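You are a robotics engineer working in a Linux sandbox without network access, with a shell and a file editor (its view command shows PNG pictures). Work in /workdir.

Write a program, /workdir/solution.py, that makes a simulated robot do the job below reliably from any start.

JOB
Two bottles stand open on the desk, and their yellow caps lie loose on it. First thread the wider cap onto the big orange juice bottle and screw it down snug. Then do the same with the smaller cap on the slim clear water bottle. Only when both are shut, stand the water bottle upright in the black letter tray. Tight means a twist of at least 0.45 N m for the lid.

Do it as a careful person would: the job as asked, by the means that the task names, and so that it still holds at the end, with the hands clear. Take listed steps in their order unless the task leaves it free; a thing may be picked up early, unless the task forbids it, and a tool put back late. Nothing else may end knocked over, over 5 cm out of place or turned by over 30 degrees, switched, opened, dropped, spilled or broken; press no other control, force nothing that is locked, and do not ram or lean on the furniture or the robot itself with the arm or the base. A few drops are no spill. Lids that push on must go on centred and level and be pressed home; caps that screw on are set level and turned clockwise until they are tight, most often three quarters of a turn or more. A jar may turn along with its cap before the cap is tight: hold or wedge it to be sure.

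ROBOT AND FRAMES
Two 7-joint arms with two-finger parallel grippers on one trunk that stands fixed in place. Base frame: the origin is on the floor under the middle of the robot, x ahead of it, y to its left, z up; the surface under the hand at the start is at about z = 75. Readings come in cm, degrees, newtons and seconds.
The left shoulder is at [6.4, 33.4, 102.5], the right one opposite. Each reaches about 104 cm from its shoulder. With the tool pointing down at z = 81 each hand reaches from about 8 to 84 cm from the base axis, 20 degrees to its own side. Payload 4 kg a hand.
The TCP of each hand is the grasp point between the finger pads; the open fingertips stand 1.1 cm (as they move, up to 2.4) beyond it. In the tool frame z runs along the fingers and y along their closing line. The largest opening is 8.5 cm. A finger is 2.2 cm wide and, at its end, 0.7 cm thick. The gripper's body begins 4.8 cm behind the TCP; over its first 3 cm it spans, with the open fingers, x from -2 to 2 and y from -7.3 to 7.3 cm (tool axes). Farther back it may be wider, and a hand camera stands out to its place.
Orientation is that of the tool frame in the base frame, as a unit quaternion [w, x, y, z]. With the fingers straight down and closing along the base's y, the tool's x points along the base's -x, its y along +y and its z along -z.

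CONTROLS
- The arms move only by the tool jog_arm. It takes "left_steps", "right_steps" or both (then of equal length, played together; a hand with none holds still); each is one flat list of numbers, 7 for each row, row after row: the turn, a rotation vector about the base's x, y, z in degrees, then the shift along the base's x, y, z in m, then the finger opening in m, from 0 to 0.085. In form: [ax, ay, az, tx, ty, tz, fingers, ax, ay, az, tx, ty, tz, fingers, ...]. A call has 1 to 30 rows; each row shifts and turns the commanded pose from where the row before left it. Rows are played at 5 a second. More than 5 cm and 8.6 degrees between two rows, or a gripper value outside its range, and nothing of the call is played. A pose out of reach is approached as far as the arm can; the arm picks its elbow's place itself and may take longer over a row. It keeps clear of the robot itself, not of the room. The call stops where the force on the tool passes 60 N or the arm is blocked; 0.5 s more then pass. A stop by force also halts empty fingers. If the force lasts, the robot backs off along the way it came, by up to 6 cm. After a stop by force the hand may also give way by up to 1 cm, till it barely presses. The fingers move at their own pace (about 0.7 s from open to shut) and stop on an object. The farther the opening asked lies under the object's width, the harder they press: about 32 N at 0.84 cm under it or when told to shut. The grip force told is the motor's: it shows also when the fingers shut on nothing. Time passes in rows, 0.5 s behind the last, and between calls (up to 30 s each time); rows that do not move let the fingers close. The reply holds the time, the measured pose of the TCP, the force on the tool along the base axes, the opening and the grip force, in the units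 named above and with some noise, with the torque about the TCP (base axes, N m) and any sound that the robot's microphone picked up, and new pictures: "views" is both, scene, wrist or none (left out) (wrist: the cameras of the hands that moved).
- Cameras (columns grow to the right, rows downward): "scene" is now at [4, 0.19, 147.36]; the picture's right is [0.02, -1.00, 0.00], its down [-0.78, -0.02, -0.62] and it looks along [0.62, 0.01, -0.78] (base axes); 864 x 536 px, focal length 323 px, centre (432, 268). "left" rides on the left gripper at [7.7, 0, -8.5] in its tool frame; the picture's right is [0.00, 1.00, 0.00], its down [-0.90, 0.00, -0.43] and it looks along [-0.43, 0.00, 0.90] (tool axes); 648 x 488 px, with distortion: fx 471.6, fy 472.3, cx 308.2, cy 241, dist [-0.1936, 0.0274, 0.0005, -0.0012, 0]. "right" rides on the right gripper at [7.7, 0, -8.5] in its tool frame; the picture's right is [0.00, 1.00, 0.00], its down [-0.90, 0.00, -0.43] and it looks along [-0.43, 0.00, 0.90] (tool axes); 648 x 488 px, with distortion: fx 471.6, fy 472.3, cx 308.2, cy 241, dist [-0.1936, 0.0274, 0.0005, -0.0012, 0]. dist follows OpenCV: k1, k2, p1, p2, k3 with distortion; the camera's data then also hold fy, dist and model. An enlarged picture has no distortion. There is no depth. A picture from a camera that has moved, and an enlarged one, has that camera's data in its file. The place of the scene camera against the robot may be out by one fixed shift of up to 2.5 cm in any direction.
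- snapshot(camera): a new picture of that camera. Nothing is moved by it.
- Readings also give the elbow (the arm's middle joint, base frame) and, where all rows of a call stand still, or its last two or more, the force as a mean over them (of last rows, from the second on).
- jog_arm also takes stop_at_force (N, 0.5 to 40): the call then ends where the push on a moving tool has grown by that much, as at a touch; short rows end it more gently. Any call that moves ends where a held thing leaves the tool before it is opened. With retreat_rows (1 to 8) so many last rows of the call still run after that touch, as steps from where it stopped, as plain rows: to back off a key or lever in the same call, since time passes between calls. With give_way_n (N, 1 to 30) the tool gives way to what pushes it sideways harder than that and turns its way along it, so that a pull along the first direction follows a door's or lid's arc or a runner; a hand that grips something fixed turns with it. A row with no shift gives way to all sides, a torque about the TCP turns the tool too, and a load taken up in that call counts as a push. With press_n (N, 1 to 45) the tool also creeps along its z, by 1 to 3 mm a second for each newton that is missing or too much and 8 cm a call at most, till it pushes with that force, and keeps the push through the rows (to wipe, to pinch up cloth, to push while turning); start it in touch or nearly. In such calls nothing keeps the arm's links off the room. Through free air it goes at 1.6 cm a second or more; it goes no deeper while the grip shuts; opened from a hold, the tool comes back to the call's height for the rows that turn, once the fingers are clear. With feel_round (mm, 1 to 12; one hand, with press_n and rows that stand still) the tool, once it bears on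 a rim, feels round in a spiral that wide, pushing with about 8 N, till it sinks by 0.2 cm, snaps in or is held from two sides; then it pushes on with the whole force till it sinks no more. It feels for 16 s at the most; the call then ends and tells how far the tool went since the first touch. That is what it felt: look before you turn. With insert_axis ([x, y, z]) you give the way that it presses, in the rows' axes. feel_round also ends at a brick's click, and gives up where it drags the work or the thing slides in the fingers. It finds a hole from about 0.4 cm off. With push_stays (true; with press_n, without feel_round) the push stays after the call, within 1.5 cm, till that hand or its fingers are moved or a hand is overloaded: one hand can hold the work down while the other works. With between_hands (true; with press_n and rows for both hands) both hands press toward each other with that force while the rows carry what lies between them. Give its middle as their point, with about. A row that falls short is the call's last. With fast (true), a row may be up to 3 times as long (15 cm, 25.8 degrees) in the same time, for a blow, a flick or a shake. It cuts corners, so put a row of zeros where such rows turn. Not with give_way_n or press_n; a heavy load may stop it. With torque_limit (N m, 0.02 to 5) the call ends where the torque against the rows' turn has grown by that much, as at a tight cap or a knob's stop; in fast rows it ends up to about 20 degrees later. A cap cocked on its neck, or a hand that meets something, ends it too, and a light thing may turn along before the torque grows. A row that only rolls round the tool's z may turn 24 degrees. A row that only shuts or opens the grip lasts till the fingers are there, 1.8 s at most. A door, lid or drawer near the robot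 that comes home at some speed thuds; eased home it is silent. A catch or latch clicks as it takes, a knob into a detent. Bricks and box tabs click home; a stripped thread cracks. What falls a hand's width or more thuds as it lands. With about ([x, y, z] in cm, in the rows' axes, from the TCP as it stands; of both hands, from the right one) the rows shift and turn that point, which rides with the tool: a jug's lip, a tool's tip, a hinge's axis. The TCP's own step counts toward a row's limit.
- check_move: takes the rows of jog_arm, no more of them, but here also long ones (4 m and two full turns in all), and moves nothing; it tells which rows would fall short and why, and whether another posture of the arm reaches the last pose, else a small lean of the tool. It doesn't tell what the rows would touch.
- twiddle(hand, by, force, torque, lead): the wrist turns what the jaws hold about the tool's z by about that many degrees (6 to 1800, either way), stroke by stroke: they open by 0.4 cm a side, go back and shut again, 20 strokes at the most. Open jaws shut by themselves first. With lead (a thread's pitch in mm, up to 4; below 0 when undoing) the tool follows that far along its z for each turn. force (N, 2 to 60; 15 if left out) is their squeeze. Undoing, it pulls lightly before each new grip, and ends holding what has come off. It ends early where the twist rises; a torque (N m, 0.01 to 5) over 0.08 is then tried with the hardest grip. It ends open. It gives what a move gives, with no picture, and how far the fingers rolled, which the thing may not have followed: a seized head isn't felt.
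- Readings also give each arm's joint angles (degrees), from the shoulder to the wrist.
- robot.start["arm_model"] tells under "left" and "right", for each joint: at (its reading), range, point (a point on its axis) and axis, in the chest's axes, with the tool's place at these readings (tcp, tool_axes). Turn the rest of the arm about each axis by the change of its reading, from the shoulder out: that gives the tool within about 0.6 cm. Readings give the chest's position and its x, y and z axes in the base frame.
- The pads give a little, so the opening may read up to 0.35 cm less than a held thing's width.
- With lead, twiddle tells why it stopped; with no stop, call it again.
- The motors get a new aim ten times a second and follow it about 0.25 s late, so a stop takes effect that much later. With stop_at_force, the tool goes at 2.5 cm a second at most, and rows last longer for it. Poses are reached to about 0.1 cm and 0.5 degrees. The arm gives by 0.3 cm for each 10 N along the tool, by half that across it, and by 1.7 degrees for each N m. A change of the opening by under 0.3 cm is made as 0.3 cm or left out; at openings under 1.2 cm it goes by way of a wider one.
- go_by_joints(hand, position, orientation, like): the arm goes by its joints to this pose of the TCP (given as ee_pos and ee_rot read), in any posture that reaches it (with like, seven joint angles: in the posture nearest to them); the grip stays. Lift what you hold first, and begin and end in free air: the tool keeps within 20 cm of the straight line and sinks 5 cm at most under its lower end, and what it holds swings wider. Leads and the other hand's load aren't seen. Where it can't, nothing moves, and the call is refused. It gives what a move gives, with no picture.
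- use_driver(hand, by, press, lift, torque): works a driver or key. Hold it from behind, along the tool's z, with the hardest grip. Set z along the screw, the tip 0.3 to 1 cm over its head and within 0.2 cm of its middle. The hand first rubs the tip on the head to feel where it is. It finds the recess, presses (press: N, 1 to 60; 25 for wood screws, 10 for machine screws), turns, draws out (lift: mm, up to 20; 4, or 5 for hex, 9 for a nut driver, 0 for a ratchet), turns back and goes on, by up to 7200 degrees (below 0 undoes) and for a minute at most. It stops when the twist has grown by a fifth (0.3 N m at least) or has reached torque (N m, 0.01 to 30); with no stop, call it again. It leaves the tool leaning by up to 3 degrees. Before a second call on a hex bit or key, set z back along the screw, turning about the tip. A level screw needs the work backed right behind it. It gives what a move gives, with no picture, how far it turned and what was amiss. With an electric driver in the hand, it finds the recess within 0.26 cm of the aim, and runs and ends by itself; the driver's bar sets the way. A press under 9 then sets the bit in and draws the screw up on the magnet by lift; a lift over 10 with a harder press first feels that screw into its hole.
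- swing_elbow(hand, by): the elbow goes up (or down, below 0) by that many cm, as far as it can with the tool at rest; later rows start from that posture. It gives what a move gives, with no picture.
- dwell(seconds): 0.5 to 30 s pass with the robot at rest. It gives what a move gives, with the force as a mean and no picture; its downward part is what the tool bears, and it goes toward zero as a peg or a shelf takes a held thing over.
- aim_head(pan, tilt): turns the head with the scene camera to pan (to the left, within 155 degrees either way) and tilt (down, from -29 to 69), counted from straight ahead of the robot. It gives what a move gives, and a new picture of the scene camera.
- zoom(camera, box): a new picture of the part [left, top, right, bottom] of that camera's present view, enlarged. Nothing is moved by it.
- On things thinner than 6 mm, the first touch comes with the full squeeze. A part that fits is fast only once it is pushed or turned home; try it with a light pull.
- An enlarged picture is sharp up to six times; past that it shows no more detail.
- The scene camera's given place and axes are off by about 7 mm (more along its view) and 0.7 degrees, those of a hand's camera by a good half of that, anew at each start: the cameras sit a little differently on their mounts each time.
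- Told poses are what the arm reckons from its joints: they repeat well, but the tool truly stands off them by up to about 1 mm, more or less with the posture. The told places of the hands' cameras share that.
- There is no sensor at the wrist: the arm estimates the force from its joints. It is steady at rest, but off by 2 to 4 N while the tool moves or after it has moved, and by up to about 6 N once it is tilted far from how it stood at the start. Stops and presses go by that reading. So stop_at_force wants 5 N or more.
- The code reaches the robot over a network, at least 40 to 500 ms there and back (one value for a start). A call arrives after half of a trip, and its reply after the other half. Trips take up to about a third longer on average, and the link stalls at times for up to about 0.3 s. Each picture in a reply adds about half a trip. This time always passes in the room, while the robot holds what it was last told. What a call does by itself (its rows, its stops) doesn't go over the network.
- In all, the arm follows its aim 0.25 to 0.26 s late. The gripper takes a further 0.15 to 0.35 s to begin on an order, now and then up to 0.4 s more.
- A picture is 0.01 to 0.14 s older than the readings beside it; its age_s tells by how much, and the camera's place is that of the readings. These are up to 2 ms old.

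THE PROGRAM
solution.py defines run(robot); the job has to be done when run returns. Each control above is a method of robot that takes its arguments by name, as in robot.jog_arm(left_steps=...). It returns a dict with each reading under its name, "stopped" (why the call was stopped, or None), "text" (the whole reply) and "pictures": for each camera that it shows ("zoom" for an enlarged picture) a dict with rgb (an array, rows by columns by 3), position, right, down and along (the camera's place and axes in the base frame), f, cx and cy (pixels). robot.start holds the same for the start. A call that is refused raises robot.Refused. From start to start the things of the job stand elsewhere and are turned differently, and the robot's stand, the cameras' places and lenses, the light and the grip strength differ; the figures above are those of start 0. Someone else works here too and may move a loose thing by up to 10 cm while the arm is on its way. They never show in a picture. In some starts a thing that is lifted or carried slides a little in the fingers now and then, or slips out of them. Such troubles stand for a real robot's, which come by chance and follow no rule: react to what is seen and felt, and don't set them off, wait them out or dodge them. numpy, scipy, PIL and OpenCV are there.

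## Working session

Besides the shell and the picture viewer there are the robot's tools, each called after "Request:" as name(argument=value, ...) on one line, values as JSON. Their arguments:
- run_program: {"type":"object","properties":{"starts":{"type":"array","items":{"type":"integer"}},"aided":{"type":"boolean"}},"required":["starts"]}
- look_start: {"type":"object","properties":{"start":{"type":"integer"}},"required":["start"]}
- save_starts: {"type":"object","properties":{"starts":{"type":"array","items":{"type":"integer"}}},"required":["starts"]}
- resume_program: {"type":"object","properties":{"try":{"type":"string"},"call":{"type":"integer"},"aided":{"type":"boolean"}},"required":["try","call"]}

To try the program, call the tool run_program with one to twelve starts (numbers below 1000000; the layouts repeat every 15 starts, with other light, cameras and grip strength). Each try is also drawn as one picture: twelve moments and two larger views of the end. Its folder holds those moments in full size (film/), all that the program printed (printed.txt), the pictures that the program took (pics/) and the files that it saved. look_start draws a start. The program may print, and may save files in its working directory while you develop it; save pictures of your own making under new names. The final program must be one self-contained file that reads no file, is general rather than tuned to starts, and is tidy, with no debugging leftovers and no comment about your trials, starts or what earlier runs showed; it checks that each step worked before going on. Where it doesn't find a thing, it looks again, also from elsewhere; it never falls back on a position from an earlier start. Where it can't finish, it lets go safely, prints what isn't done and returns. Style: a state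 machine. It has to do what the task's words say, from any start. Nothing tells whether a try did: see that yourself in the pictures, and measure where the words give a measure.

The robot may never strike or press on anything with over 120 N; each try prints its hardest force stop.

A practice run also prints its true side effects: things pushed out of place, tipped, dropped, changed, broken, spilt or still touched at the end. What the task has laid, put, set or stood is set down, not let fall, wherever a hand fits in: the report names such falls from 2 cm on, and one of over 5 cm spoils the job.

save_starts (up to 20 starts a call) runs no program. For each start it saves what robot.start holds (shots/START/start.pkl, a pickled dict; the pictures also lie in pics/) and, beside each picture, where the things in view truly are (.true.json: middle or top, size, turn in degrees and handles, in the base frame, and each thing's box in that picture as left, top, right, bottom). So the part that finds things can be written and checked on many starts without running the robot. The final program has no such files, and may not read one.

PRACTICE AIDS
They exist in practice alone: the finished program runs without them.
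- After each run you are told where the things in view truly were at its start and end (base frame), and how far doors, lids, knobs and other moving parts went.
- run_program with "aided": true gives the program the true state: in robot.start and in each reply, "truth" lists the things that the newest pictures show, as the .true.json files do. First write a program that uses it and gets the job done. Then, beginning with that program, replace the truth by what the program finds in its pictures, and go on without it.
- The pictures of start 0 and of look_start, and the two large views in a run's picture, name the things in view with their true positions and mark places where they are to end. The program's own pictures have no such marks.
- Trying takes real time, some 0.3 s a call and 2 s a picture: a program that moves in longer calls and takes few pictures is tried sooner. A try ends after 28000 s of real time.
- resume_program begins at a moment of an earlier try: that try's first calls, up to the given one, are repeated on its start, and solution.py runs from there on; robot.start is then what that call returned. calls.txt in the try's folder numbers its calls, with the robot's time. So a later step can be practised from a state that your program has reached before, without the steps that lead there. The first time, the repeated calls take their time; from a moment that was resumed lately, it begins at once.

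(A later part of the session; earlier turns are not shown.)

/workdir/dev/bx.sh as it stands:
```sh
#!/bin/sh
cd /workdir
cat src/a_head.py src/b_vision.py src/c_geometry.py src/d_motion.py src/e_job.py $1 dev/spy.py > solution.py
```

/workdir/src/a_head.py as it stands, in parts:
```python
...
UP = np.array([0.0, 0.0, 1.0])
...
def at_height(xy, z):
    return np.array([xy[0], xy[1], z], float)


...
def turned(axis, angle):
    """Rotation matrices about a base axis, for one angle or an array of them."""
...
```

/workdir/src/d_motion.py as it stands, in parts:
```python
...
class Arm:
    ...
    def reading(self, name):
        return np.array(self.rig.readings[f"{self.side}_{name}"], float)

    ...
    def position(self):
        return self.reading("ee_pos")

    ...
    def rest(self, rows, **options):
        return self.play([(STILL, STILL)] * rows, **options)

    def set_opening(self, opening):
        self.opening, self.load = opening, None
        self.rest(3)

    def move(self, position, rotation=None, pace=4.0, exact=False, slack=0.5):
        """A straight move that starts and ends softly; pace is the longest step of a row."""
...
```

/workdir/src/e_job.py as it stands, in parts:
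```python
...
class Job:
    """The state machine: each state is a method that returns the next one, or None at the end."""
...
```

```bash
cd /workdir && awk '/>>> \[24 s\] steady/{p=1} />>> \[78 s\]/{p=0} p' runs/024_start6/log.txt | cut -c1-420; grep -B4 "passed its limit" runs/024_start6/log.txt | grep -v ">>>" | cut -c1-250 | tail -14
```

```text
>>> [24 s] steady
#18 go_by_joints [8.0, 23.0, -0.0, 66.0, 0.0, 91.0, -90.0] t=36.2 right n=0 p=[53.29, -26.23, 111.03] g=8.53/0.0 F=[0.6, 2.2, -1.0] Tz=-0.07 q=[8, 23, 1, 66, 0, 91, -89] (l [29.98, 57.99, 115.96] 8.53 Fz=0.9 Tz=0.06)
#19 snapshot {'camera': 'right'}
#20 jog_arm {} t=37.9 right n=5 p=[53.34, -26.37, 103.47] g=8.53/0.1 F=[-2.0, 1.9, -0.3] Tz=-0.16 q=[9, 24, 1, 78, 0, 78, -90] (l [29.98, 57.99, 115.96] 8.53 Fz=0.6 Tz=0.06)
#21 snapshot {'camera': 'right'}
#22 jog_arm {} t=41.7 right n=12 p=[53.3, -26.39, 103.49] g=8.53/0.0 F=[0.0, 1.2, -0.5] Tz=-0.19 q=[-29, 45, -80, 76, 44, 93, 54] (l [29.99, 57.98, 115.96] 8.53 Fz=0.3 Tz=0.1)
#23 snapshot {'camera': 'right'}
#24 go_by_joints [16.0, 32.0, 0.0, 104.0, 82.0, -66.0, 136.0] t=50.9 left n=0 p=[51.52, -9.36, 109.0] g=8.53/0.0 F=[1.8, -2.0, 1.7] Tz=-0.48 q=[17, 32, 1, 104, 82, -67, 135] (r [53.3, -26.4, 103.49] 8.53 Fz=0.4 Tz=-0.12)
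#25 jog_arm {} t=53.8 left n=12 p=[52.58, -19.3, 96.47] g=8.53/0.0 F=[1.3, -2.2, 2.4] Tz=-0.45 q=[25, 50, -3, 98, 68, -61, 151] (r [53.3, -26.4, 103.5] 8.53 Fz=0.4 Tz=-0.13)
#26 snapshot {'camera': 'right'}
#27 jog_arm {} t=55.9 left n=7 p=[53.29, -26.24, 93.54] g=8.53/0.1 F=[0.6, -3.2, 2.5] Tz=-0.28 q=[31, 57, -4, 89, 64, -56, 151] (r [53.3, -26.4, 103.5] 8.53 Fz=0.3 Tz=-0.14)
#28 snapshot {'camera': 'right'}
#29 jog_arm {} t=57.4 left n=4 p=[53.29, -26.22, 90.94] g=8.53/0.1 F=[1.0, -3.1, 2.4] Tz=-0.27 q=[31, 59, -4, 88, 63, -57, 153] (r [53.3, -26.4, 103.5] 8.53 Fz=0.3 Tz=-0.14)
#30 snapshot {'camera': 'right'}
#31 jog_arm {} t=59.1 left n=3 p=[53.29, -26.21, 90.95] g=7.83/0.2 F=[0.9, -3.1, 2.3] Tz=-0.25 q=[31, 59, -4, 88, 63, -57, 153] (r [53.3, -26.4, 103.5] 8.53 Fz=0.3 Tz=-0.13)
#32 jog_arm {} t=60.9 left n=3 p=[53.34, -26.27, 91.47] g=6.09/43.4 F=[1.3, -2.6, 7.1] Tz=-0.39 q=[31, 59, -4, 88, 63, -57, 153] (r [53.3, -26.39, 103.5] 8.53 Fz=0.4 Tz=-0.14)
#33 jog_arm {'press_n': 21.1, 'insert_axis': [0, 0, -1], 'push_stays': True} t=63.9 left n=12 p=[53.36, -26.29, 91.48] g=6.09/42.1 F=[0.4, 1.6, 20.4] Tz=-0.44 q=[30, 60, -4, 88, 63, -58, 153] (r [53.24, -26.38, 103.49] 8.53 Fz=0.4 Tz=-0.14)
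#34 snapshot {'camera': 'right'}
#35 jog_arm {} t=67.4 right n=12 p=[53.27, -26.39, 103.49] g=8.53/0.0 F=[1.4, 0.8, 0.4] Tz=0.03 q=[46, 34, 67, 79, -31, 86, -62] (l [53.35, -26.32, 91.49] 6.09 Fz=20.4 Tz=-0.47)
#36 snapshot {'camera': 'right'}
>>> [67 s] fetch_cap
#37 jog_arm {} t=69.1 right n=3 p=[53.24, -26.37, 103.52] g=6.24/0.1 F=[0.8, 1.0, 0.4] Tz=-0.01 q=[46, 34, 67, 79, -31, 86, -63] (l [53.36, -26.32, 91.49] 6.09 Fz=20.5 Tz=-0.48)
#38 jog_arm {} t=71.0 right n=7 p=[41.97, -23.92, 103.48] g=6.24/0.2 F=[1.2, 1.0, -1.1] Tz=-0.15 q=[71, 21, 78, 99, -21, 77, -71] (l [53.36, -26.32, 91.49] 6.09 Fz=20.5 Tz=-0.43)
#39 snapshot {'camera': 'right'}
#40 jog_arm {} t=74.8 right n=12 p=[42.01, -23.99, 103.45] g=6.24/0.1 F=[0.5, 1.5, -1.8] Tz=-0.09 q=[-31, 18, -58, 96, 16, 74, 68] (l [53.36, -26.3, 91.48] 6.09 Fz=20.1 Tz=-0.44)
#41 snapshot {'camera': 'right'}
#42 jog_arm {} t=76.4 right n=4 p=[41.98, -23.95, 103.49] g=6.24/0.0 F=[-0.8, 1.4, -1.4] Tz=-0.11 q=[-34, 20, -64, 96, 18, 75, 87] (l [53.36, -26.3, 91.48] 6.09 Fz=19.8 Tz=-0.46)
#43 jog_arm {} t=78.4 right n=10 p=[42.26, -23.55, 90.3] g=6.24/0.6 F=[-1.6, -0.3, 5.7] Tz=-0.22 q=[-27, 27, -56, 116, 32, 48, 74] (l [53.59, -26.21, 91.76] 5.71 Fz=5.9 Tz=-0.53) || stopped in row 7 (right hand): the force on the tool passed its limit at 79 N (the readings are from after the stop) (hand on the other arm); the commanded pose is now the measured one
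      truth #43 orang [53.8, -26.4, 85.4] yaw -44.0 tilt 0
>>> fetch_cap: stopped in row 7 (right hand): the force on the tool passed its limit at 79 N (the readings are from after the stop) (hand on the other arm); the commanded pose is now the measured one
      truth #43 orang [53.8, -26.4, 85.4] yaw -44.0 tilt 0
--
#91 snapshot {'camera': 'right'}
#92 jog_arm {} t=176.3 right n=12 p=[41.84, -23.93, 103.5] g=6.19/0.0 F=[-1.3, -0.3, -1.1] Tz=-0.13 q=[-19, 14, -41, 97, 9, 73, 74] (l [53.79, -26.45, 91.67] 5.88 Fz=19.8 Tz=-0.34)
#93 snapshot {'camera': 'right'}
#94 jog_arm {} t=178.0 right n=4 p=[41.94, -23.87, 103.49] g=6.19/0.0 F=[0.0, 0.5, -0.2] Tz=-0.11 q=[-22, 15, -45, 96, 11, 74, 95] (l [53.79, -26.46, 91.67] 5.88 Fz=20.1 Tz=-0.24)
#95 jog_arm {} t=179.7 right n=10 p=[41.91, -23.88, 91.43] g=6.24/0.4 F=[-2.6, 0.5, 1.2] Tz=-0.14 q=[-17, 23, -41, 111, 18, 53, 88] (l [53.88, -26.43, 91.75] 5.8 Fz=2.5 Tz=-0.5) || stopped in row 6 (right hand): the force on the tool passed its limit
--
#143 snapshot {'camera': 'right'}
#144 jog_arm {} t=279.3 right n=12 p=[41.92, -23.95, 103.49] g=6.24/0.1 F=[2.7, 0.6, -0.9] Tz=-0.06 q=[-19, 13, -40, 97, 9, 73, 74] (l [53.94, -26.61, 91.56] 6.01 Fz=19.6 Tz=-0.3)
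#145 snapshot {'camera': 'right'}
#146 jog_arm {} t=280.9 right n=4 p=[41.93, -23.99, 103.46] g=6.24/0.0 F=[0.2, 1.2, -1.0] Tz=-0.01 q=[-21, 14, -44, 97, 10, 73, 96] (l [53.94, -26.6, 91.56] 6.01 Fz=19.5 Tz=-0.33)
#147 jog_arm {} t=282.9 right n=10 p=[42.51, -23.57, 89.72] g=6.24/0.8 F=[-9.9, -3.8, 15.7] Tz=0.12 q=[-17, 21, -39, 119, 22, 39, 85] (l [54.44, -26.51, 92.02] 5.52 Fz=5.1 Tz=-0.82) || stopped in row 8 (right hand): the force on the tool passed its l
      truth #147 orang [54.6, -26.6, 85.4] yaw -42.0 tilt 0
```

```bash
cd /workdir && grep -l "crack" runs/*/log.txt runs/*/printed.txt 2>/dev/null; grep -h -B3 "crack" runs/0[01]*/log.txt runs/0[01]*/printed.txt | cut -c1-300 | head -40; echo; for f in runs/02[14]*/log.txt; do grep -h "left n=3 .* g=[34]\.[0-9]*/[2-4][0-9]" $f | head -1 | cut -c1-190 | sed "s|^|$(echo $f | cut -d/ -f2) |"; done
```

```text
runs/024_start8/log.txt

021_start1 #152 jog_arm {} t=291.7 left n=3 p=[48.97, 6.21, 92.71] g=4.01/27.9 F=[-2.2, 0.2, -0.5] Tz=0.58 q=[-20, 56, -24, 102, -64, 67, -30] (r [48.08, 6.36, 103.5] 8.51 Fz=0.0 Tz=-0.15)
021_start13 #28 jog_arm {} t=55.2 left n=3 p=[77.64, -6.22, 96.24] g=3.44/28.7 F=[-1.4, 0.0, 4.5] Tz=-0.05 q=[40, 53, 4, 54, 37, 42, 119] (r [29.99, -57.98, 116.03] 8.53 Fz=-2.0 Tz=0.35)
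021_start3 #117 jog_arm {} t=244.5 left n=3 p=[57.6, -2.59, 92.69] g=4.0/37.4 F=[-2.3, -0.6, -0.7] Tz=0.58 q=[4, 52, -7, 110, -111, 66, -15] (r [57.73, -2.6, 103.51] 8.48 Fz=0.6 Tz=0.08)
021_start4 #27 jog_arm {} t=51.1 left n=3 p=[41.93, -29.24, 77.74] g=4.05/37.1 F=[-1.4, -0.1, -0.7] Tz=0.21 q=[58, 62, -14, 60, 30, 48, 128] (r [29.98, -57.99, 115.98] 8.53 Fz=-1.3 Tz=-0.04)
024_start12 #103 jog_arm {} t=208.3 left n=3 p=[60.3, -5.55, 92.73] g=4.08/42.6 F=[0.2, 0.1, 2.9] Tz=0.48 q=[5, 57, -8, 91, 87, -67, 148] (r [60.54, -5.93, 103.51] 8.51 Fz=0.0 Tz=0.05)
024_start14 #118 jog_arm {} t=250.4 left n=3 p=[53.82, 3.2, 92.72] g=4.03/25.6 F=[-0.7, -1.7, 1.8] Tz=0.56 q=[-5, 52, -7, 106, -88, 72, -22] (r [53.89, 3.48, 103.51] 8.47 Fz=2.3 Tz=-0.01)
024_start19 #24 jog_arm {} t=50.9 left n=3 p=[41.67, -28.49, 77.65] g=4.03/34.6 F=[2.2, 0.2, 0.8] Tz=-0.08 q=[58, 61, -15, 62, 32, 47, 127] (r [29.99, -58.01, 115.99] 8.53 Fz=0.1 Tz=0.09)
024_start2 #126 jog_arm {} t=266.1 left n=3 p=[56.94, -2.47, 92.68] g=4.05/34.5 F=[0.2, 0.5, 2.8] Tz=0.16 q=[4, 52, -8, 112, -111, 66, -14] (r [57.51, -2.21, 103.55] 8.53 Fz=0.3 Tz=0.0)
024_start22 #115 jog_arm {} t=260.9 left n=3 p=[59.64, -11.8, 92.77] g=3.98/32.1 F=[-0.9, 1.1, 0.5] Tz=-0.3 q=[11, 62, -6, 75, -84, 72, -44] (r [60.29, -11.9, 103.53] 8.5 Fz=-1.1 Tz=-0.12)
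024_start24 #133 jog_arm {} t=270.7 left n=3 p=[53.98, 3.05, 92.75] g=4.0/31.6 F=[4.9, -0.4, 4.0] Tz=-0.6 q=[-6, 52, -8, 106, -88, 71, -22] (r [54.15, 2.91, 103.59] 8.52 Fz=-0.9 Tz=-0.04)
024_start25 #92 jog_arm {} t=213.1 left n=3 p=[34.4, -5.56, 77.71] g=3.12/36.9 F=[2.3, 0.4, 2.2] Tz=0.22 q=[41, 62, -54, 111, -89, -79, -152] (r [29.99, -58.02, 115.98] 8.52 Fz=-0.5 Tz=0.21)
024_start28 #27 jog_arm {} t=46.3 left n=3 p=[77.53, -6.07, 96.29] g=3.46/42.5 F=[-0.6, 0.3, 0.8] Tz=0.06 q=[41, 53, 6, 54, 36, 42, 119] (r [29.99, -57.96, 115.99] 8.53 Fz=1.1 Tz=-0.13)
024_start5 #121 jog_arm {} t=245.6 left n=3 p=[53.77, 2.85, 92.69] g=4.02/43.0 F=[1.4, 0.8, 0.4] Tz=-0.23 q=[-5, 52, -7, 106, -89, 72, -22] (r [53.35, 3.05, 103.55] 8.5 Fz=0.5 Tz=-0.01)
024_start6 #272 jog_arm {} t=542.0 left n=3 p=[53.97, -0.21, 92.78] g=3.97/44.9 F=[3.8, -3.1, 2.4] Tz=-0.6 q=[-1, 52, -8, 106, -92, 69, -22] (r [54.01, -0.26, 103.47] 8.53 Fz=-1.1 Tz=-0.22)
024_start8 #104 jog_arm {} t=232.9 left n=3 p=[45.99, 6.32, 92.7] g=3.12/40.6 F=[1.9, 3.3, 0.7] Tz=-0.2 q=[-22, 56, -26, 108, -65, 64, -26] (r [45.93, 6.32, 103.55] 8.53 Fz=0.8 Tz=-0.19) || heard: crac
```

```bash
cd /workdir && ls runs/024_start8/pics | tr '\n' ' ' | cut -c1-1500; echo; cat shots/8/pics/*scene.true.json 2>/dev/null | head -c 2500; ls dev/../*.py; ls shots/8 shots/8/pics
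```

```text
000_left.json 000_left.png 000_right.json 000_right.png 000_scene.json 000_scene.png 004_scene.json 004_scene.png 005_zoom.json 005_zoom.png 006_zoom.json 006_zoom.png 007_zoom.json 007_zoom.png 008_zoom.json 008_zoom.png 009_zoom.json 009_zoom.png 010_zoom.json 010_zoom.png 013_right.json 013_right.png 015_right.json 015_right.png 018_right.json 018_right.png 020_right.json 020_right.png 023_right.json 023_right.png 025_right.json 025_right.png 028_right.json 028_right.png 032_right.json 032_right.png 035_right.json 035_right.png 037_right.json 037_right.png 042_right.json 042_right.png 045_right.json 045_right.png 049_right.json 049_right.png 051_right.json 051_right.png 055_right.json 055_right.png 060_right.json 060_right.png 065_right.json 065_right.png 113_right.json 113_right.png 115_right.json 115_right.png 117_right.json 117_right.png 121_right.json 121_right.png 123_right.json 123_right.png 126_right.json 126_right.png 138_scene.json 138_scene.png 139_zoom.json 139_zoom.png 140_zoom.json 140_zoom.png 141_zoom.json 141_zoom.png 142_zoom.json 142_zoom.png 143_zoom.json 143_zoom.png 144_zoom.json 144_zoom.png 146_right.json 146_right.png 148_right.json 148_right.png 151_right.json 151_right.png 153_right.json 153_right.png 156_right.json 156_right.png 158_right.json 158_right.png 161_right.json 161_right.png 164_right.json 164_right.png 166_right.json 166_right.png 177_scene.json 177_scene.png 178_zoom.json 178_zoom.png 179_zoom.json 179_zoom.png 180_zoom.json 180_zoom

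{"time_s": 0.0, "things": [{"name": "orange juice bottle", "centre": [63.0, -27.2, 85.4], "size": [8.2, 8.2, 20.8], "yaw": -12.0, "tilt": 0, "foot_top_z": [75.0, 95.8], "box": [534, 143, 588, 230]}, {"name": "water bottle", "centre": [45.9, 6.2, 85.6], "size": [6.4, 6.4, 21.3], "yaw": 167.0, "tilt": 0, "foot_top_z": [75.0, 96.3], "box": [389, 202, 424, 283]}, {"name": "letter tray", "top": [49.1, 37.5, 75.4], "size": [24.0, 33.0], "yaw": 89.0}, {"name": "lid", "centre": [42.0, -34.0, 75.7], "size": [4.1, 4.1, 1.5], "yaw": 90.0, "tilt": 0, "foot_top_z": [75.0, 76.5], "box": [585, 283, 607, 303]}, {"name": "lid", "centre": [40.0, -10.0, 75.6], "size": [3.2, 3.2, 1.3], "yaw": 90.0, "tilt": 0, "foot_top_z": [75.0, 76.3], "box": [476, 289, 491, 305]}]}dev/../solution.py
shots/8:
pics
start.pkl

shots/8/pics:
000_left.json
000_left.png
000_left.true.json
000_right.json
000_right.png
000_right.true.json
000_scene.json
000_scene.png
000_scene.true.json
```

```bash
cd /workdir && grep -il "broken\|crush\|crack" runs/*/*.txt | head; for r in 008 009 010 011 012 013 014 015 016 018; do ls -d runs/${r}_* 2>/dev/null; done; python3 - <<'EOF'
import cv2,numpy as np
a=[cv2.imread(f'/workdir/runs/024_start8/pics/{n}_right.png') for n in ('123','126')]
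cv2.imwrite('/tmp/m.png',np.hstack(a))
EOF
ls runs/024_start8/film
```

```text
runs/024_start8/log.txt
runs/008_start0
runs/009_start0
runs/010_start0
runs/011_start0
runs/012_start0
runs/013_start0
runs/014_start0
runs/015_start0
runs/016_start0
runs/018_start11
00_0s.png
01_24s.png
02_64s.png
03_89s.png
04_120s.png
05_151s.png
06_181s.png
07_250s.png
08_304s.png
09_384s.png
10_464s.png
11_565s.png
```

View /tmp/m.png

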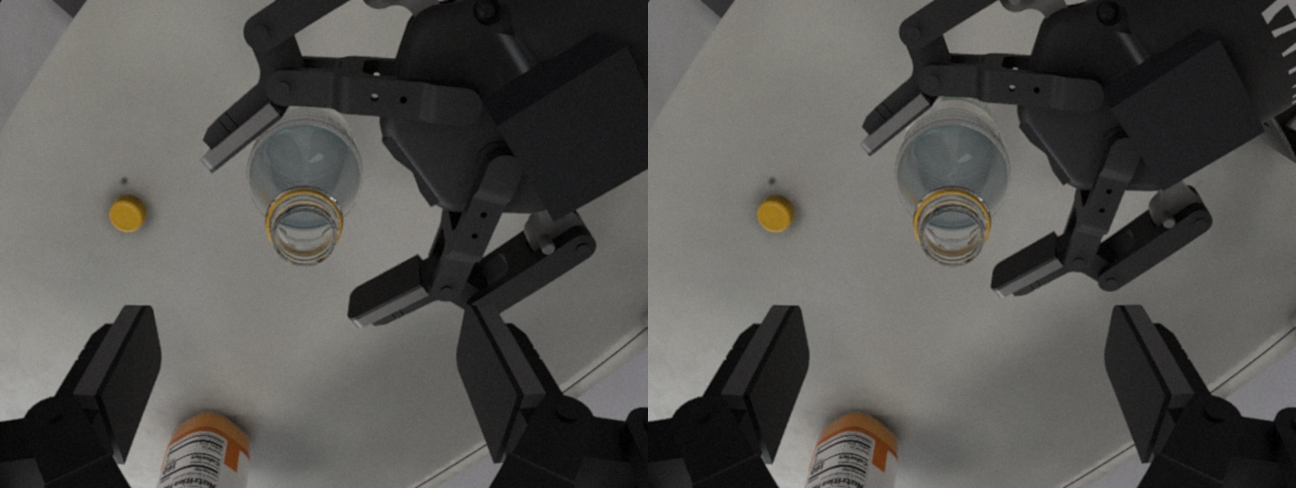

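```bash
cd /workdir && for r in 001 002 003 004 005 006 007 008 009 010 011 012 013 014 015 016; do d=$(ls -d runs/${r}_* | head -1); echo "== $d $(wc -l < $d/printed.txt)"; grep -i -E "gap|g=|grip" $d/printed.txt | head -12 | cut -c1-200; done 2>/dev/null | head -150
```

```text
==  
== runs/002_start0 66
[9.4]  right p=[ 52.27 -25.01 102.01] gap=8.51 gf=0.1 F=[2.9, 0.0, 0.1] T=[0.03, -0.17, -0.17] q=[25.4, 22.7, -24.8, 127.3, -89.6, -70.7, -144.6] stop=None
left_finger_gap: 8.51
right_finger_gap: 8.51
[10.8]  right p=[ 52.23 -24.95  89.  ] gap=8.51 gf=0.0 F=[1.6, -0.1, 1.6] T=[0.04, -0.01, 0.14] q=[29.8, 45.3, -20.6, 132.0, -76.9, -77.9, -171.5] stop=None
left_finger_gap: 8.51
right_finger_gap: 8.51
[12.3]  right p=[ 57.39 -28.09  96.05] gap=8.51 gf=0.0 F=[0.4, 0.9, 0.1] T=[-0.32, -0.25, -0.05] q=[20.6, 32.9, -19.0, 127.2, -75.4, -67.4, -154.3] stop=None
[17.0] at 94.8 right p=[ 66.08 -33.01  94.79] gap=8.51 gf=0.1 F=[1.8, -0.3, 1.9] T=[-0.13, 0.01, 0.12] q=[10.4, 37.8, -15.2, 117.7, -65.0, -59.3, -149.8] stop=None
[20.2]   shut 94.8 right p=[ 66.05 -32.99  94.78] gap=3.59 gf=31.8 F=[1.8, 0.1, 2.0] T=[-0.18, -0.02, 0.01] q=[10.6, 38.0, -15.1, 117.9, -64.6, -59.8, -150.4] stop=None
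[27.5] at 93 right p=[ 66.08 -32.98  93.05] gap=8.51 gf=0.1 F=[0.7, 0.4, 0.8] T=[-0.06, -0.2, -0.06] q=[11.2, 40.2, -14.1, 118.2, -62.8, -60.4, -153.5] stop=None
[30.6]   shut 93 right p=[ 66.13 -33.    93.28] gap=4.41 gf=28.8 F=[-0.4, -0.1, 5.0] T=[-0.1, -0.22, 0.1] q=[11.2, 39.9, -14.1, 118.0, -63.1, -60.2, -152.9] stop=None
[37.8] at 92 right p=[ 66.21 -33.03  92.04] gap=8.51 gf=0.0 F=[1.4, 0.3, 2.5] T=[0.1, 0.09, -0.08] q=[11.0, 41.8, -14.3, 118.1, -61.9, -61.3, -154.5] stop=None
== runs/003_start0 46
[16.5]  right p=[ 42.02 -34.04 104.99] gap=8.51 gf=0.1 F=[-1.4, -1.0, -0.7] T=[0.16, -0.35, 0.0] q=[-0.4, 7.8, 1.6, 97.4, -0.2, 74.9, 161.9] stop=None
[21.4]  right p=[ 42.07 -34.01  77.43] gap=6.0 gf=0.0 F=[0.4, 0.3, 1.9] T=[-0.28, -0.1, 0.05] q=[-4.4, 34.4, -3.5, 122.5, 5.0, 23.3, 156.6] stop=None
[24.4]  right p=[ 42.05 -34.01  77.45] gap=4.05 gf=31.2 F=[0.5, 0.4, 2.0] T=[-0.28, -0.08, 0.04] q=[-4.4, 34.3, -3.5, 122.5, 5.0, 23.3, 156.6] stop=None
[27.1]  right p=[ 41.96 -34.02 110.06] gap=4.05 gf=31.7 F=[0.0, 1.1, 0.9] T=[-0.37, -0.16, 0.0] q=[-9.6, 6.8, -9.0, 89.3, 1.1, 84.0, 160.4] stop=None
[34.2]  left p=[ 65.6  -32.76 107.95] gap=8.51 gf=0.1 F=[-0.9, 2.3, 0.3] T=[0.1, 0.06, -0.07] q=[48.3, 52.7, -19.0, 48.1, 65.9, 37.0, 118.2] stop=None
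[35.5]  left p=[ 65.67 -32.79  97.09] gap=8.51 gf=0.1 F=[-0.4, -0.9, -0.3] T=[0.48, -0.08, 0.22] q=[52.2, 57.1, -6.9, 57.4, 77.1, 26.0, 96.1] stop=None
[40.7]  left p=[ 65.69 -32.77  85.44] gap=8.51 gf=0.0 F=[-0.4, -1.3, -2.0] T=[0.32, -0.18, 0.38] q=[56.6, 66.0, 3.9, 60.5, 98.7, 19.7, 64.2] stop=None
[44.0]  left p=[ 65.67 -32.77  85.46] gap=8.11 gf=31.9 F=[-0.7, -1.6, -1.9] T=[0.4, -0.24, 0.41] q=[56.7, 66.0, 3.9, 60.5, 98.6, 19.7, 64.3] stop=None
[47.0]  right p=[ 65.93 -33.18 105.99] gap=4.05 gf=31.5 F=[0.8, 0.5, -0.4] T=[-0.27, -0.01, -0.04] q=[-11.7, 47.2, -38.2, 38.7, 27.3, 99.9, 148.4] stop=None
[48.8]  right p=[ 66.19 -32.85  98.91] gap=4.05 gf=32.0 F=[-0.8, -0.6, 1.4] T=[-0.02, -0.24, 0.04] q=[-14.2, 48.1, -38.0, 51.4, 27.4, 87.6, 145.3] stop=None
[52.0]  right p=[ 66.11 -32.98  97.4 ] gap=4.05 gf=32.0 F=[0.6, 0.8, 0.2] T=[-0.26, -0.02, -0.02] q=[-14.9, 48.4, -37.9, 53.9, 27.5, 85.1, 144.9] stop=stopped in row 13 (right hand): the force on the 
[54.5] press right p=[ 66.11 -32.98  97.4 ] gap=4.05 gf=31.5 F=[-1.0, 0.2, 8.3] T=[-0.2, 0.1, -0.01] q=[-14.9, 48.3, -37.9, 54.0, 27.5, 84.9, 144.8] stop=None
== runs/004_start0 41
== runs/005_start0 9
== runs/006_start0 49
[42.9]  right p=[ 39.99  -9.98 110.04] gap=8.51 gf=0.1 F=[-0.5, 1.3, -1.1] T=[-0.3, -0.27, 0.04] q=[30.4, 13.4, -4.7, 81.2, 1.2, 85.3, 145.0] stop=None
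[52.7]  right p=[39.98 -9.99 77.47] gap=3.15 gf=31.5 F=[-1.4, -1.2, 1.4] T=[0.05, -0.39, -0.04] q=[31.5, 37.7, -3.2, 112.9, 3.7, 29.5, 142.5] stop=None
[77.6]  left p=[48.22 10.75 84.98] gap=8.51 gf=0.1 F=[-1.4, 0.1, 1.6] T=[0.38, -0.01, 0.24] q=[-9.8, 49.4, -5.1, 110.8, -71.0, 60.7, -23.5] stop=None
[81.1]  left p=[48.25 10.81 85.13] gap=4.96 gf=25.5 F=[-0.4, 1.9, 4.9] T=[0.48, 0.21, 0.06] q=[-9.9, 49.2, -5.1, 110.8, -70.8, 60.8, -23.8] stop=None
[90.0] off 0.5 right p=[48.73 10.43 98.79] gap=3.15 gf=31.7 F=[0.1, -0.2, 7.4] T=[0.04, 0.11, 0.04] q=[42.6, 44.9, -6.9, 50.2, 4.9, 85.0, 132.2] stop=None
[97.6] off 0.35 right p=[48.55 10.43 98.8 ] gap=3.15 gf=31.5 F=[0.0, -1.3, 6.8] T=[-0.18, -0.02, -0.02] q=[42.5, 44.7, -7.3, 50.6, 5.2, 84.8, 131.9] stop=None
[105.4] off 0.25 right p=[48.51 10.45 98.77] gap=3.15 gf=31.9 F=[-1.4, -0.7, 8.7] T=[-0.24, -0.12, -0.01] q=[42.5, 44.8, -7.7, 50.5, 5.6, 85.0, 131.7] stop=None
[113.7] off 0.15 right p=[48.29 10.38 98.16] gap=3.15 gf=31.6 F=[-1.6, -1.6, 8.0] T=[-0.08, -0.02, 0.1] q=[42.3, 44.5, -8.2, 52.3, 5.9, 83.4, 131.4] stop=None
[122.1] off 0 right p=[48.26 10.39 98.13] gap=3.15 gf=31.7 F=[1.3, 0.7, 6.8] T=[-0.37, 0.19, 0.01] q=[42.2, 44.5, -8.7, 52.3, 6.3, 83.4, 131.1] stop=None
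[171.4]  right p=[48.36 10.37 97.85] gap=4.56 gf=0.2 F=[-1.3, -0.3, -2.7] T=[-0.01, -0.33, -0.01] q=[65.3, 49.8, 51.3, 53.8, -36.1, 89.7, -166.1] stop=None
== runs/007_start0 7
[77.6]  left p=[48.2  10.74 84.99] gap=8.51 gf=0.1 F=[-1.4, 0.1, 1.6] T=[0.38, -0.01, 0.24] q=[-9.8, 49.4, -5.1, 110.8, -71.0, 60.7, -23.5] stop=None
== runs/008_start0 20
== runs/009_start0 4
== runs/010_start0 1
== runs/011_start0 48
[42.3]  left p=[ 66.12 -33.    91.96] gap=8.51 gf=0.1 F=[-2.5, -0.4, 1.9] T=[0.69, 0.1, 0.37] q=[36.2, 67.8, 2.4, 59.2, 66.1, -43.4, 129.9] stop=None
[45.5]  left p=[ 66.11 -33.    91.99] gap=5.72 gf=31.0 F=[-2.3, -0.5, 2.2] T=[0.71, 0.08, 0.38] q=[36.2, 67.8, 2.4, 59.2, 66.1, -43.4, 129.9] stop=None
[57.7]  right p=[ 66.12 -33.02  97.46] gap=4.05 gf=32.0 F=[-1.0, -0.5, 7.4] T=[-0.18, 0.04, 0.03] q=[-3.9, 44.0, -8.8, 54.5, 6.1, 81.8, 156.9] stop=None
[160.8]  left p=[48.17 10.39 92.82] gap=8.51 gf=0.1 F=[-2.7, 0.9, 1.3] T=[0.5, -0.07, 0.53] q=[-8.5, 51.0, 2.9, 110.2, -77.1, 84.1, -18.5] stop=None
[164.4]  left p=[48.18 10.39 92.83] gap=3.95 gf=32.1 F=[-2.3, 1.1, 1.2] T=[0.5, -0.02, 0.46] q=[-8.5, 51.0, 2.9, 110.1, -77.1, 84.1, -18.6] stop=None
[177.2]  right p=[48.18 10.39 98.16] gap=3.12 gf=31.9 F=[-0.1, -0.7, 7.1] T=[0.0, -0.05, 0.06] q=[41.1, 44.8, -11.2, 52.1, 7.8, 83.7, 140.1] stop=None
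== runs/012_start0 52
[44.0]  left p=[ 66.08 -32.94  90.98] gap=8.51 gf=0.0 F=[-2.1, 0.3, 0.7] T=[0.5, 0.01, 0.32] q=[35.8, 68.7, 1.8, 58.8, 66.4, -43.4, 130.5] stop=None
[47.0]  left p=[ 66.08 -32.92  91.  ] gap=6.73 gf=30.4 F=[-2.2, 0.3, 1.2] T=[0.51, -0.01, 0.3] q=[35.8, 68.7, 1.8, 58.9, 66.4, -43.5, 130.5] stop=None
[50.0]  left p=[ 66.28 -33.25  91.04] gap=6.73 gf=30.8 F=[-2.2, -0.3, 5.0] T=[0.78, 0.18, 0.3] q=[35.3, 70.2, 1.1, 57.8, 64.4, -45.2, 132.7] stop=stopped in row 10 (left hand): the arm was blocked; th
[62.8]  right p=[ 66.29 -33.29  98.36] gap=4.05 gf=32.1 F=[-0.9, -0.7, 6.9] T=[-0.01, -0.28, 0.18] q=[-4.9, 44.2, -11.3, 52.9, 8.3, 83.3, 155.8] stop=None
[172.1]  left p=[48.18 10.41 92.66] gap=8.51 gf=0.1 F=[-3.1, 1.8, 1.3] T=[0.36, -0.09, 0.43] q=[-8.0, 50.9, 3.5, 110.3, -77.3, 84.1, -18.3] stop=None
[175.5]  left p=[48.13 10.42 92.67] gap=4.08 gf=31.8 F=[-2.2, 1.8, 2.4] T=[0.59, -0.08, 0.38] q=[-8.1, 50.8, 3.4, 110.5, -77.4, 84.1, -18.0] stop=None
[178.1]  left p=[48.2  10.41 92.66] gap=4.08 gf=31.6 F=[-3.0, 2.4, 18.3] T=[0.66, 0.22, 0.35] q=[-8.1, 51.2, 3.3, 110.1, -77.3, 84.3, -18.2] stop=None
[189.2]  right p=[48.18 10.37 98.13] gap=3.12 gf=31.8 F=[-0.6, -2.6, 7.1] T=[-0.21, 0.03, 0.01] q=[41.3, 44.6, -10.6, 52.4, 7.4, 83.4, 140.1] stop=None
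== runs/013_start0 29
[178.1]  left p=[48.21 10.42 92.66] gap=4.08 gf=30.9 F=[-2.8, 4.4, 22.2] T=[0.61, 0.3, 0.42] q=[-8.2, 51.3, 3.3, 110.0, -77.3, 84.4, -18.2] stop=None
[186.9]  right p=[48.18 10.36 98.11] gap=3.12 gf=32.3 F=[0.4, -1.6, 6.9] T=[-0.12, -0.06, 0.13] q=[41.5, 44.6, -10.7, 52.4, 7.9, 83.5, 139.9] stop=None
[186.9]  left p=[48.23 10.37 92.65] gap=4.08 gf=31.6 F=[-1.0, 3.4, 21.4] T=[0.42, 0.12, 0.16] q=[-8.2, 51.4, 3.2, 110.0, -77.4, 84.4, -18.0] stop=None
== runs/014_start0 14
== runs/015_start0 25
== runs/016_start0 352
twists [0.48 0.22 0.69 0.71 0.56 0.82] holder gap 6.48 [ 1.   1.1 19.9]
twists [0.08 0.12 0.32 0.53 0.34 0.42 0.26 0.43 0.28 0.6  0.64 0.64 0.32 0.52] holder gap 3.8 [-2.2 -1.1 18.4]
```

```bash
cd /workdir && cat runs/008_start0/printed.txt | cut -c1-190; cat runs/008_start0/solution.py | tail -30; cat runs/007_start0/printed.txt | cut -c1-200; cat runs/009_start0/printed.txt runs/010_start0/printed.txt| cut -c1-300
```

```text
5.9 6.08 4.5 []
5.6 5.87 9.2 []
5.3 5.76 15.1 []
5.0 5.57 18.5 []
89 6 6.08 1.7 []
89 5.6 5.83 7.2 []
89 5.3 5.64 12.6 []
89 5.0 5.6 16.6 []
91 5 5.17 3.8 []
91 4.6 4.92 11.2 []
91 4.3 4.81 17.7 []
93 3.7 3.95 8.9 []
93 3.3 3.95 18.7 []
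94.3 3.2 3.25 0.0 []
94.3 2.8 3.08 9.4 []
94.3 2.5 3.08 18.8 []
95.3 3.2 3.15 0.1 []
95.3 2.8 2.75 0.1 []
95.3 2.5 2.64 4.5 []
95.3 2.2 2.64 15.0 []
import sys,os; sys.path.insert(0,'/workdir/dev')
from lib import *
def run(robot):
    b=Bot(robot); b.grip={'left':.085,'right':0}
    for g in (5.9,5.6,5.3,5.0):
        b.fingers('left',g); b.fingers('left',g); s=b.s; print(g,s['left_finger_gap'],s['left_grasp_force'],extra(s)[1:])
    b.fingers('left',8.5)
    for z,gs in ((89,(6,5.6,5.3,5.0)),(91,(5,4.6,4.3,4.0)),(93,(3.7,3.3,3.0,2.7)),(94.3,(3.2,2.8,2.5,2.2)),(95.3,(3.2,2.8,2.5,2.2))):
        b.move('left',[48.2,10.7,z],tool(-90,30))
        for g in gs:
            b.fingers('left',g); b.fingers('left',g); s=b.s; print(z,g,s['left_finger_gap'],s['left_grasp_force'],extra(s)[1:])
            if s['left_grasp_force']>14: break
        b.fingers('left',8.5)
[77.6]  left p=[48.2  10.74 84.99] gap=8.51 gf=0.1 F=[-1.4, 0.1, 1.6] T=[0.38, -0.01, 0.24] q=[-9.8, 49.4, -5.1, 110.8, -71.0, 60.7, -23.5] stop=None
6.8 6.84 0.0 ["left joints allow a turn about the tool's z of: [320.0, -150.0]"]
6.5 6.52 0.1 ["left joints allow a turn about the tool's z of: [320.0, -150.0]"]
6.2 6.29 0.6 ["left joints allow a turn about the tool's z of: [320.0, -150.0]"]
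5.9 6.04 5.4 ["left joints allow a turn about the tool's z of: [320.0, -150.0]"]
5.6 5.87 9.9 ["left joints allow a turn about the tool's z of: [320.0, -150.0]"]
[{'name': 'orange juice bottle', 'centre': [66.1, -33.0, 85.4], 'size': [8.2, 8.2, 20.8], 'yaw': 60.0, 'tilt': 0, 'foot_top_z': [75.0, 95.8]}, {'name': 'water bottle', 'centre': [48.2, 10.4, 85.6], 's
93 3.88 31.7 [-4.2, -0.7, -0.3] [48.21, 10.77, 93.02] []
92.5 4.28 31.3 [-1.9, -0.7, 2.3] [48.19, 10.67, 92.44] []
92 4.6 31.1 [-2.1, 1.7, 1.0] [48.21, 10.68, 91.98] []
91.5 3.91 26.3 [-3.7, 2.1, 1.5] [48.23, 10.75, 91.58] []
["left joints allow a turn about the tool's z of: [320.0, -150.0]"]
```

```bash
cd /workdir && grep -A1 "left n=3 .* g=4\.6" runs/024_start8/log.txt | grep -v "^--" | cut -c1-150; cat > dev/x_crush.py <<'EOF'

def run(robot):
    job = Job(robot)
    holder = job.left
    job.right.opening = 8.5
    home = holder.position
    for dz in (0.6, 0.3, 0.0):
        holder.set_opening(5.0)
        holder.move(home + dz * UP, exact=True)
        for g in (3.9, 3.6, 3.3, 3.0, 2.7, 2.4, 0.0):
            holder.set_opening(g - dz * 0.6 if g else 0)
            heard = 'crack' in job.rig.readings['text']
            holder.rest(3)
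            print(dz, round(holder.opening, 2), holder.gap, holder.reading('grasp_force'), holder.position, heard, 'crack' in job.rig.readings['text'])
EOF
dev/bx.sh dev/x_crush.py
```

```text
#103 jog_arm {} t=231.1 left n=3 p=[46.02, 6.27, 92.67] g=4.63/0.0 F=[1.8, 2.6, -2.5] Tz=-0.53 q=[-22, 56, -26, 108, -65, 64, -26] (r [45.94, 6.32, 10
#104 jog_arm {} t=232.9 left n=3 p=[45.99, 6.32, 92.7] g=3.12/40.6 F=[1.9, 3.3, 0.7] Tz=-0.2 q=[-22, 56, -26, 108, -65, 64, -26] (r [45.93, 6.32, 103.
#138 jog_arm {} t=308.4 left n=3 p=[46.0, 6.33, 92.71] g=4.63/0.0 F=[2.2, 2.5, -1.2] Tz=-0.27 q=[-23, 56, -27, 109, -65, 63, -26] (r [45.93, 6.28, 103
#139 jog_arm {} t=311.0 left n=3 p=[46.0, 6.34, 92.72] g=3.12/42.7 F=[1.8, 2.6, -0.9] Tz=-0.25 q=[-23, 56, -27, 109, -65, 63, -26] (r [45.93, 6.27, 10
#173 jog_arm {} t=386.0 left n=3 p=[46.05, 6.29, 92.74] g=4.63/0.0 F=[3.1, 4.4, -0.7] Tz=-0.38 q=[-22, 55, -26, 109, -65, 64, -26] (r [45.88, 6.28, 10
#174 jog_arm {} t=387.7 left n=3 p=[46.04, 6.29, 92.75] g=3.16/43.0 F=[2.8, 4.4, -0.6] Tz=-0.4 q=[-22, 55, -26, 109, -65, 64, -26] (r [45.88, 6.28, 10
#208 jog_arm {} t=462.2 left n=3 p=[46.06, 6.29, 92.69] g=4.63/0.0 F=[3.6, 2.7, -2.9] Tz=-0.49 q=[-22, 56, -27, 108, -65, 64, -26] (r [45.93, 6.27, 10
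#209 jog_arm {} t=464.1 left n=3 p=[46.05, 6.3, 92.71] g=3.16/42.5 F=[3.4, 2.8, -1.9] Tz=-0.47 q=[-22, 56, -27, 108, -65, 64, -26] (r [45.92, 6.28, 10
#243 jog_arm {} t=539.2 left n=3 p=[46.09, 6.33, 92.7] g=4.61/0.1 F=[3.3, 1.8, -1.2] Tz=-0.39 q=[-22, 56, -26, 108, -65, 64, -26] (r [45.88, 6.35, 103
#244 jog_arm {} t=540.9 left n=3 p=[46.08, 6.33, 92.71] g=3.21/42.5 F=[3.0, 1.9, -0.7] Tz=-0.3 q=[-22, 56, -26, 108, -65, 64, -26] (r [45.88, 6.35, 10
```

Request:
resume_program(try="024_start8", call=103, aided=true)

```text
start 8: the program ran to its end; ended at 300 s after 51 calls; force stops 0; side effects: water is still touched; picture: runs/025_start8/film.png
truly, at the start (base frame, cm): orange juice bottle middle [63.0, -27.2, 85.4], turned -12.0 degrees; water bottle middle [45.9, 6.2, 85.6], turned 167.0 degrees; letter tray top [49.1, 37.5, 75.4], turned 89.0 degrees; lid middle [42.0, -34.0, 75.7], turned 90.0 degrees; lid middle [40.0, -10.0, 75.6], turned 90.0 degrees
truly, at the end (base frame, cm): orange juice bottle middle [63.2, -27.2, 85.4], turned -7.0 degrees; water bottle middle [46.0, 6.2, 85.6], turned 164.0 degrees; letter tray top [49.1, 37.5, 75.4], turned 89.0 degrees; lid middle [40.0, -10.0, 75.6], turned 90.0 degrees; letter tray middle [49.1, 37.5, 78.2], turned 89.0 degrees; lid middle [63.2, -27.2, 95.4], turned -158.0 degrees
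0.6 3.54 3.64 4.4 [46.02  6.26 93.3 ] False False
0.6 3.24 3.64 16.4 [46.    6.26 93.29] False False
0.6 2.94 3.64 24.9 [45.99  6.26 93.3 ] False False
0.6 2.64 3.56 39.6 [45.98  6.28 93.33] False False
0.6 2.34 3.56 40.0 [45.98  6.28 93.33] False False
0.6 2.04 3.56 39.6 [45.98  6.27 93.33] False False
0.6 0 3.56 39.4 [45.98  6.27 93.34] False False
0.3 3.72 3.84 5.1 [46.07  6.28 92.99] False False
0.3 3.42 3.84 16.4 [46.07  6.28 92.99] False False
0.3 3.12 3.84 25.9 [46.05  6.29 92.99] False False
0.3 2.82 3.77 39.0 [46.04  6.3  93.03] False False
0.3 2.52 3.77 38.7 [46.05  6.3  93.03] False False
0.3 2.22 3.77 39.0 [46.05  6.3  93.04] False False
0.3 0 3.77 39.0 [46.05  6.3  93.04] False False
0.0 3.9 4.0 4.9 [46.06  6.25 92.66] False False
0.0 3.6 4.0 16.0 [46.05  6.25 92.66] False False
0.0 3.3 4.0 25.4 [46.05  6.26 92.67] False False
0.0 3.0 4.0 42.4 [46.05  6.26 92.67] False False
0.0 2.7 4.0 41.4 [46.05  6.26 92.68] False False
0.0 2.4 4.0 41.4 [46.05  6.26 92.68] False False
0.0 0 4.0 41.2 [46.05  6.26 92.69] False False
```

```bash
cd /workdir && cat > dev/x_crush.py <<'EOF'

def run(robot):
    job = Job(robot)
    holder = job.left
    job.right.opening = 8.5
    home = holder.position
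    for gs in ((3.9, 3.6, 3.3, 3.0, 0.0), (8.5, 4.6, 3.3), (8.5, 4.6, 3.0), (8.5, 4.6, 3.8, 0.0), (8.5, 4.6, 0.0), (8.5, 0.0)):
        for g in gs:
            holder.set_opening(g)
            heard = 'crack' in job.rig.readings['text']
            print(round(holder.opening, 2), holder.gap, holder.reading('grasp_force'), holder.position, heard)
        print()
EOF
dev/bx.sh dev/x_crush.py
```

```text
(no output)
```

Request:
resume_program(try="024_start8", call=103, aided=true)

```text
start 8: the program ran to its end; ended at 270 s after 23 calls; force stops 0; side effects: water is still touched; picture: runs/026_start8/film.png
truly, at the start (base frame, cm): orange juice bottle middle [63.0, -27.2, 85.4], turned -12.0 degrees; water bottle middle [45.9, 6.2, 85.6], turned 167.0 degrees; letter tray top [49.1, 37.5, 75.4], turned 89.0 degrees; lid middle [42.0, -34.0, 75.7], turned 90.0 degrees; lid middle [40.0, -10.0, 75.6], turned 90.0 degrees
truly, at the end (base frame, cm): orange juice bottle middle [63.2, -27.2, 85.4], turned -7.0 degrees; water bottle middle [45.9, 6.2, 85.7], turned 165.0 degrees; letter tray top [49.1, 37.5, 75.4], turned 89.0 degrees; lid middle [40.0, -10.0, 75.6], turned 90.0 degrees; letter tray middle [49.1, 37.5, 78.2], turned 89.0 degrees; lid middle [63.2, -27.2, 95.4], turned -158.0 degrees
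3.9 4.05 4.6 [46.02  6.27 92.68] False
3.6 3.96 15.9 [45.99  6.29 92.71] False
3.3 3.79 21.4 [45.99  6.3  92.71] False
3.0 3.77 36.3 [45.98  6.32 92.76] False
0.0 3.96 42.9 [45.98  6.28 92.8 ] False

8.5 8.53 0.0 [45.99  6.31 92.68] False
4.6 4.63 0.0 [45.99  6.31 92.69] False
3.3 3.96 28.6 [45.98  6.31 92.73] False

8.5 8.53 0.0 [46.    6.32 92.65] False
4.6 4.61 0.0 [46.    6.32 92.65] False
3.0 3.56 23.0 [46.01  6.32 92.67] False

8.5 8.53 0.1 [46.01  6.32 92.69] False
4.6 4.63 0.1 [46.01  6.32 92.69] False
3.8 3.88 2.3 [46.    6.32 92.7 ] False
0.0 3.79 42.6 [46.02  6.3  92.76] False

8.5 8.53 0.0 [46.02  6.31 92.66] False
4.6 4.61 0.1 [46.02  6.32 92.66] False
0.0 3.79 43.6 [46.01  6.3  92.74] False

8.5 8.53 0.1 [45.96  6.34 92.63] False
0.0 3.84 42.4 [45.99  6.28 92.67] False
```

```bash
cd /workdir && cat > dev/x_crush.py <<'EOF'

def run(robot):
    job = Job(robot)
    holder = job.left
    job.right.opening = 8.5
    home, rot = holder.position, holder.rotation
    for ahead, turn in ((0, 0), (0.5, 0), (-0.5, 0), (0, 10)):
        for z in (93.2, 93.0, 92.85, 92.7, 92.55, 92.4, 92.1):
            holder.set_opening(5.6)
            r = turned('z', turn) @ rot
            holder.move(at_height(home[:2] + ahead * r[:2, 2], z), r, exact=True)
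            w = 4.0 + (92.7 - z) * 0.62
            holder.set_opening(w - 0.6)
            print(ahead, turn, z, holder.position[2], 'under', round(w - holder.gap, 2), holder.reading('grasp_force'), 'crack' in job.rig.readings['text'])
        print()
EOF
dev/bx.sh dev/x_crush.py
```

```text
(no output)
```

Request:
resume_program(try="024_start8", call=103, aided=true)

```text
start 8: the program ran to its end; ended at 382 s after 94 calls; force stops 0; side effects: water is still touched; picture: runs/027_start8/film.png
truly, at the start (base frame, cm): orange juice bottle middle [63.0, -27.2, 85.4], turned -12.0 degrees; water bottle middle [45.9, 6.2, 85.6], turned 167.0 degrees; letter tray top [49.1, 37.5, 75.4], turned 89.0 degrees; lid middle [42.0, -34.0, 75.7], turned 90.0 degrees; lid middle [40.0, -10.0, 75.6], turned 90.0 degrees
truly, at the end (base frame, cm): orange juice bottle middle [63.2, -27.2, 85.4], turned -7.0 degrees; water bottle middle [46.1, 6.2, 85.7], turned 165.0 degrees; letter tray top [49.1, 37.5, 75.4], turned 89.0 degrees; lid middle [40.0, -10.0, 75.6], turned 90.0 degrees; letter tray middle [49.1, 37.5, 78.2], turned 89.0 degrees; lid middle [63.2, -27.2, 95.4], turned -158.0 degrees
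0 0 93.2 93.19 under -0.03 24.9 False
0 0 93.0 92.99 under -0.03 25.2 False
0 0 92.85 92.79 under -0.05 28.3 False
0 0 92.7 92.78 under 0.04 22.6 False
0 0 92.55 92.63 under 0.25 12.4 False
0 0 92.4 92.41 under 0.23 13.0 False
0 0 92.1 92.13 under 0.25 14.8 False

0.5 0 93.2 93.23 under 0.13 18.9 False
0.5 0 93.0 93.02 under 0.09 21.3 False
0.5 0 92.85 92.8 under 0.07 22.5 False
0.5 0 92.7 92.71 under 0.08 21.0 False
0.5 0 92.55 92.62 under 0.17 16.4 False
0.5 0 92.4 92.43 under 0.31 10.5 False
0.5 0 92.1 92.07 under 0.3 12.3 False

-0.5 0 93.2 93.23 under -0.03 25.9 False
-0.5 0 93.0 93.03 under -0.07 28.7 False
-0.5 0 92.85 92.81 under -0.09 26.0 False
-0.5 0 92.7 92.75 under 0.12 21.3 False
-0.5 0 92.55 92.53 under 0.21 18.2 False
-0.5 0 92.4 92.39 under 0.23 16.3 False
-0.5 0 92.1 92.1 under 0.21 16.2 False

0 10 93.2 93.16 under 0.01 25.3 False
0 10 93.0 93.04 under 0.02 25.2 False
0 10 92.85 92.85 under -0.01 25.5 False
0 10 92.7 92.64 under -0.05 26.3 False
0 10 92.55 92.55 under -0.03 24.3 False
0 10 92.4 92.35 under -0.05 27.3 False
0 10 92.1 92.15 under -0.03 25.4 False
```

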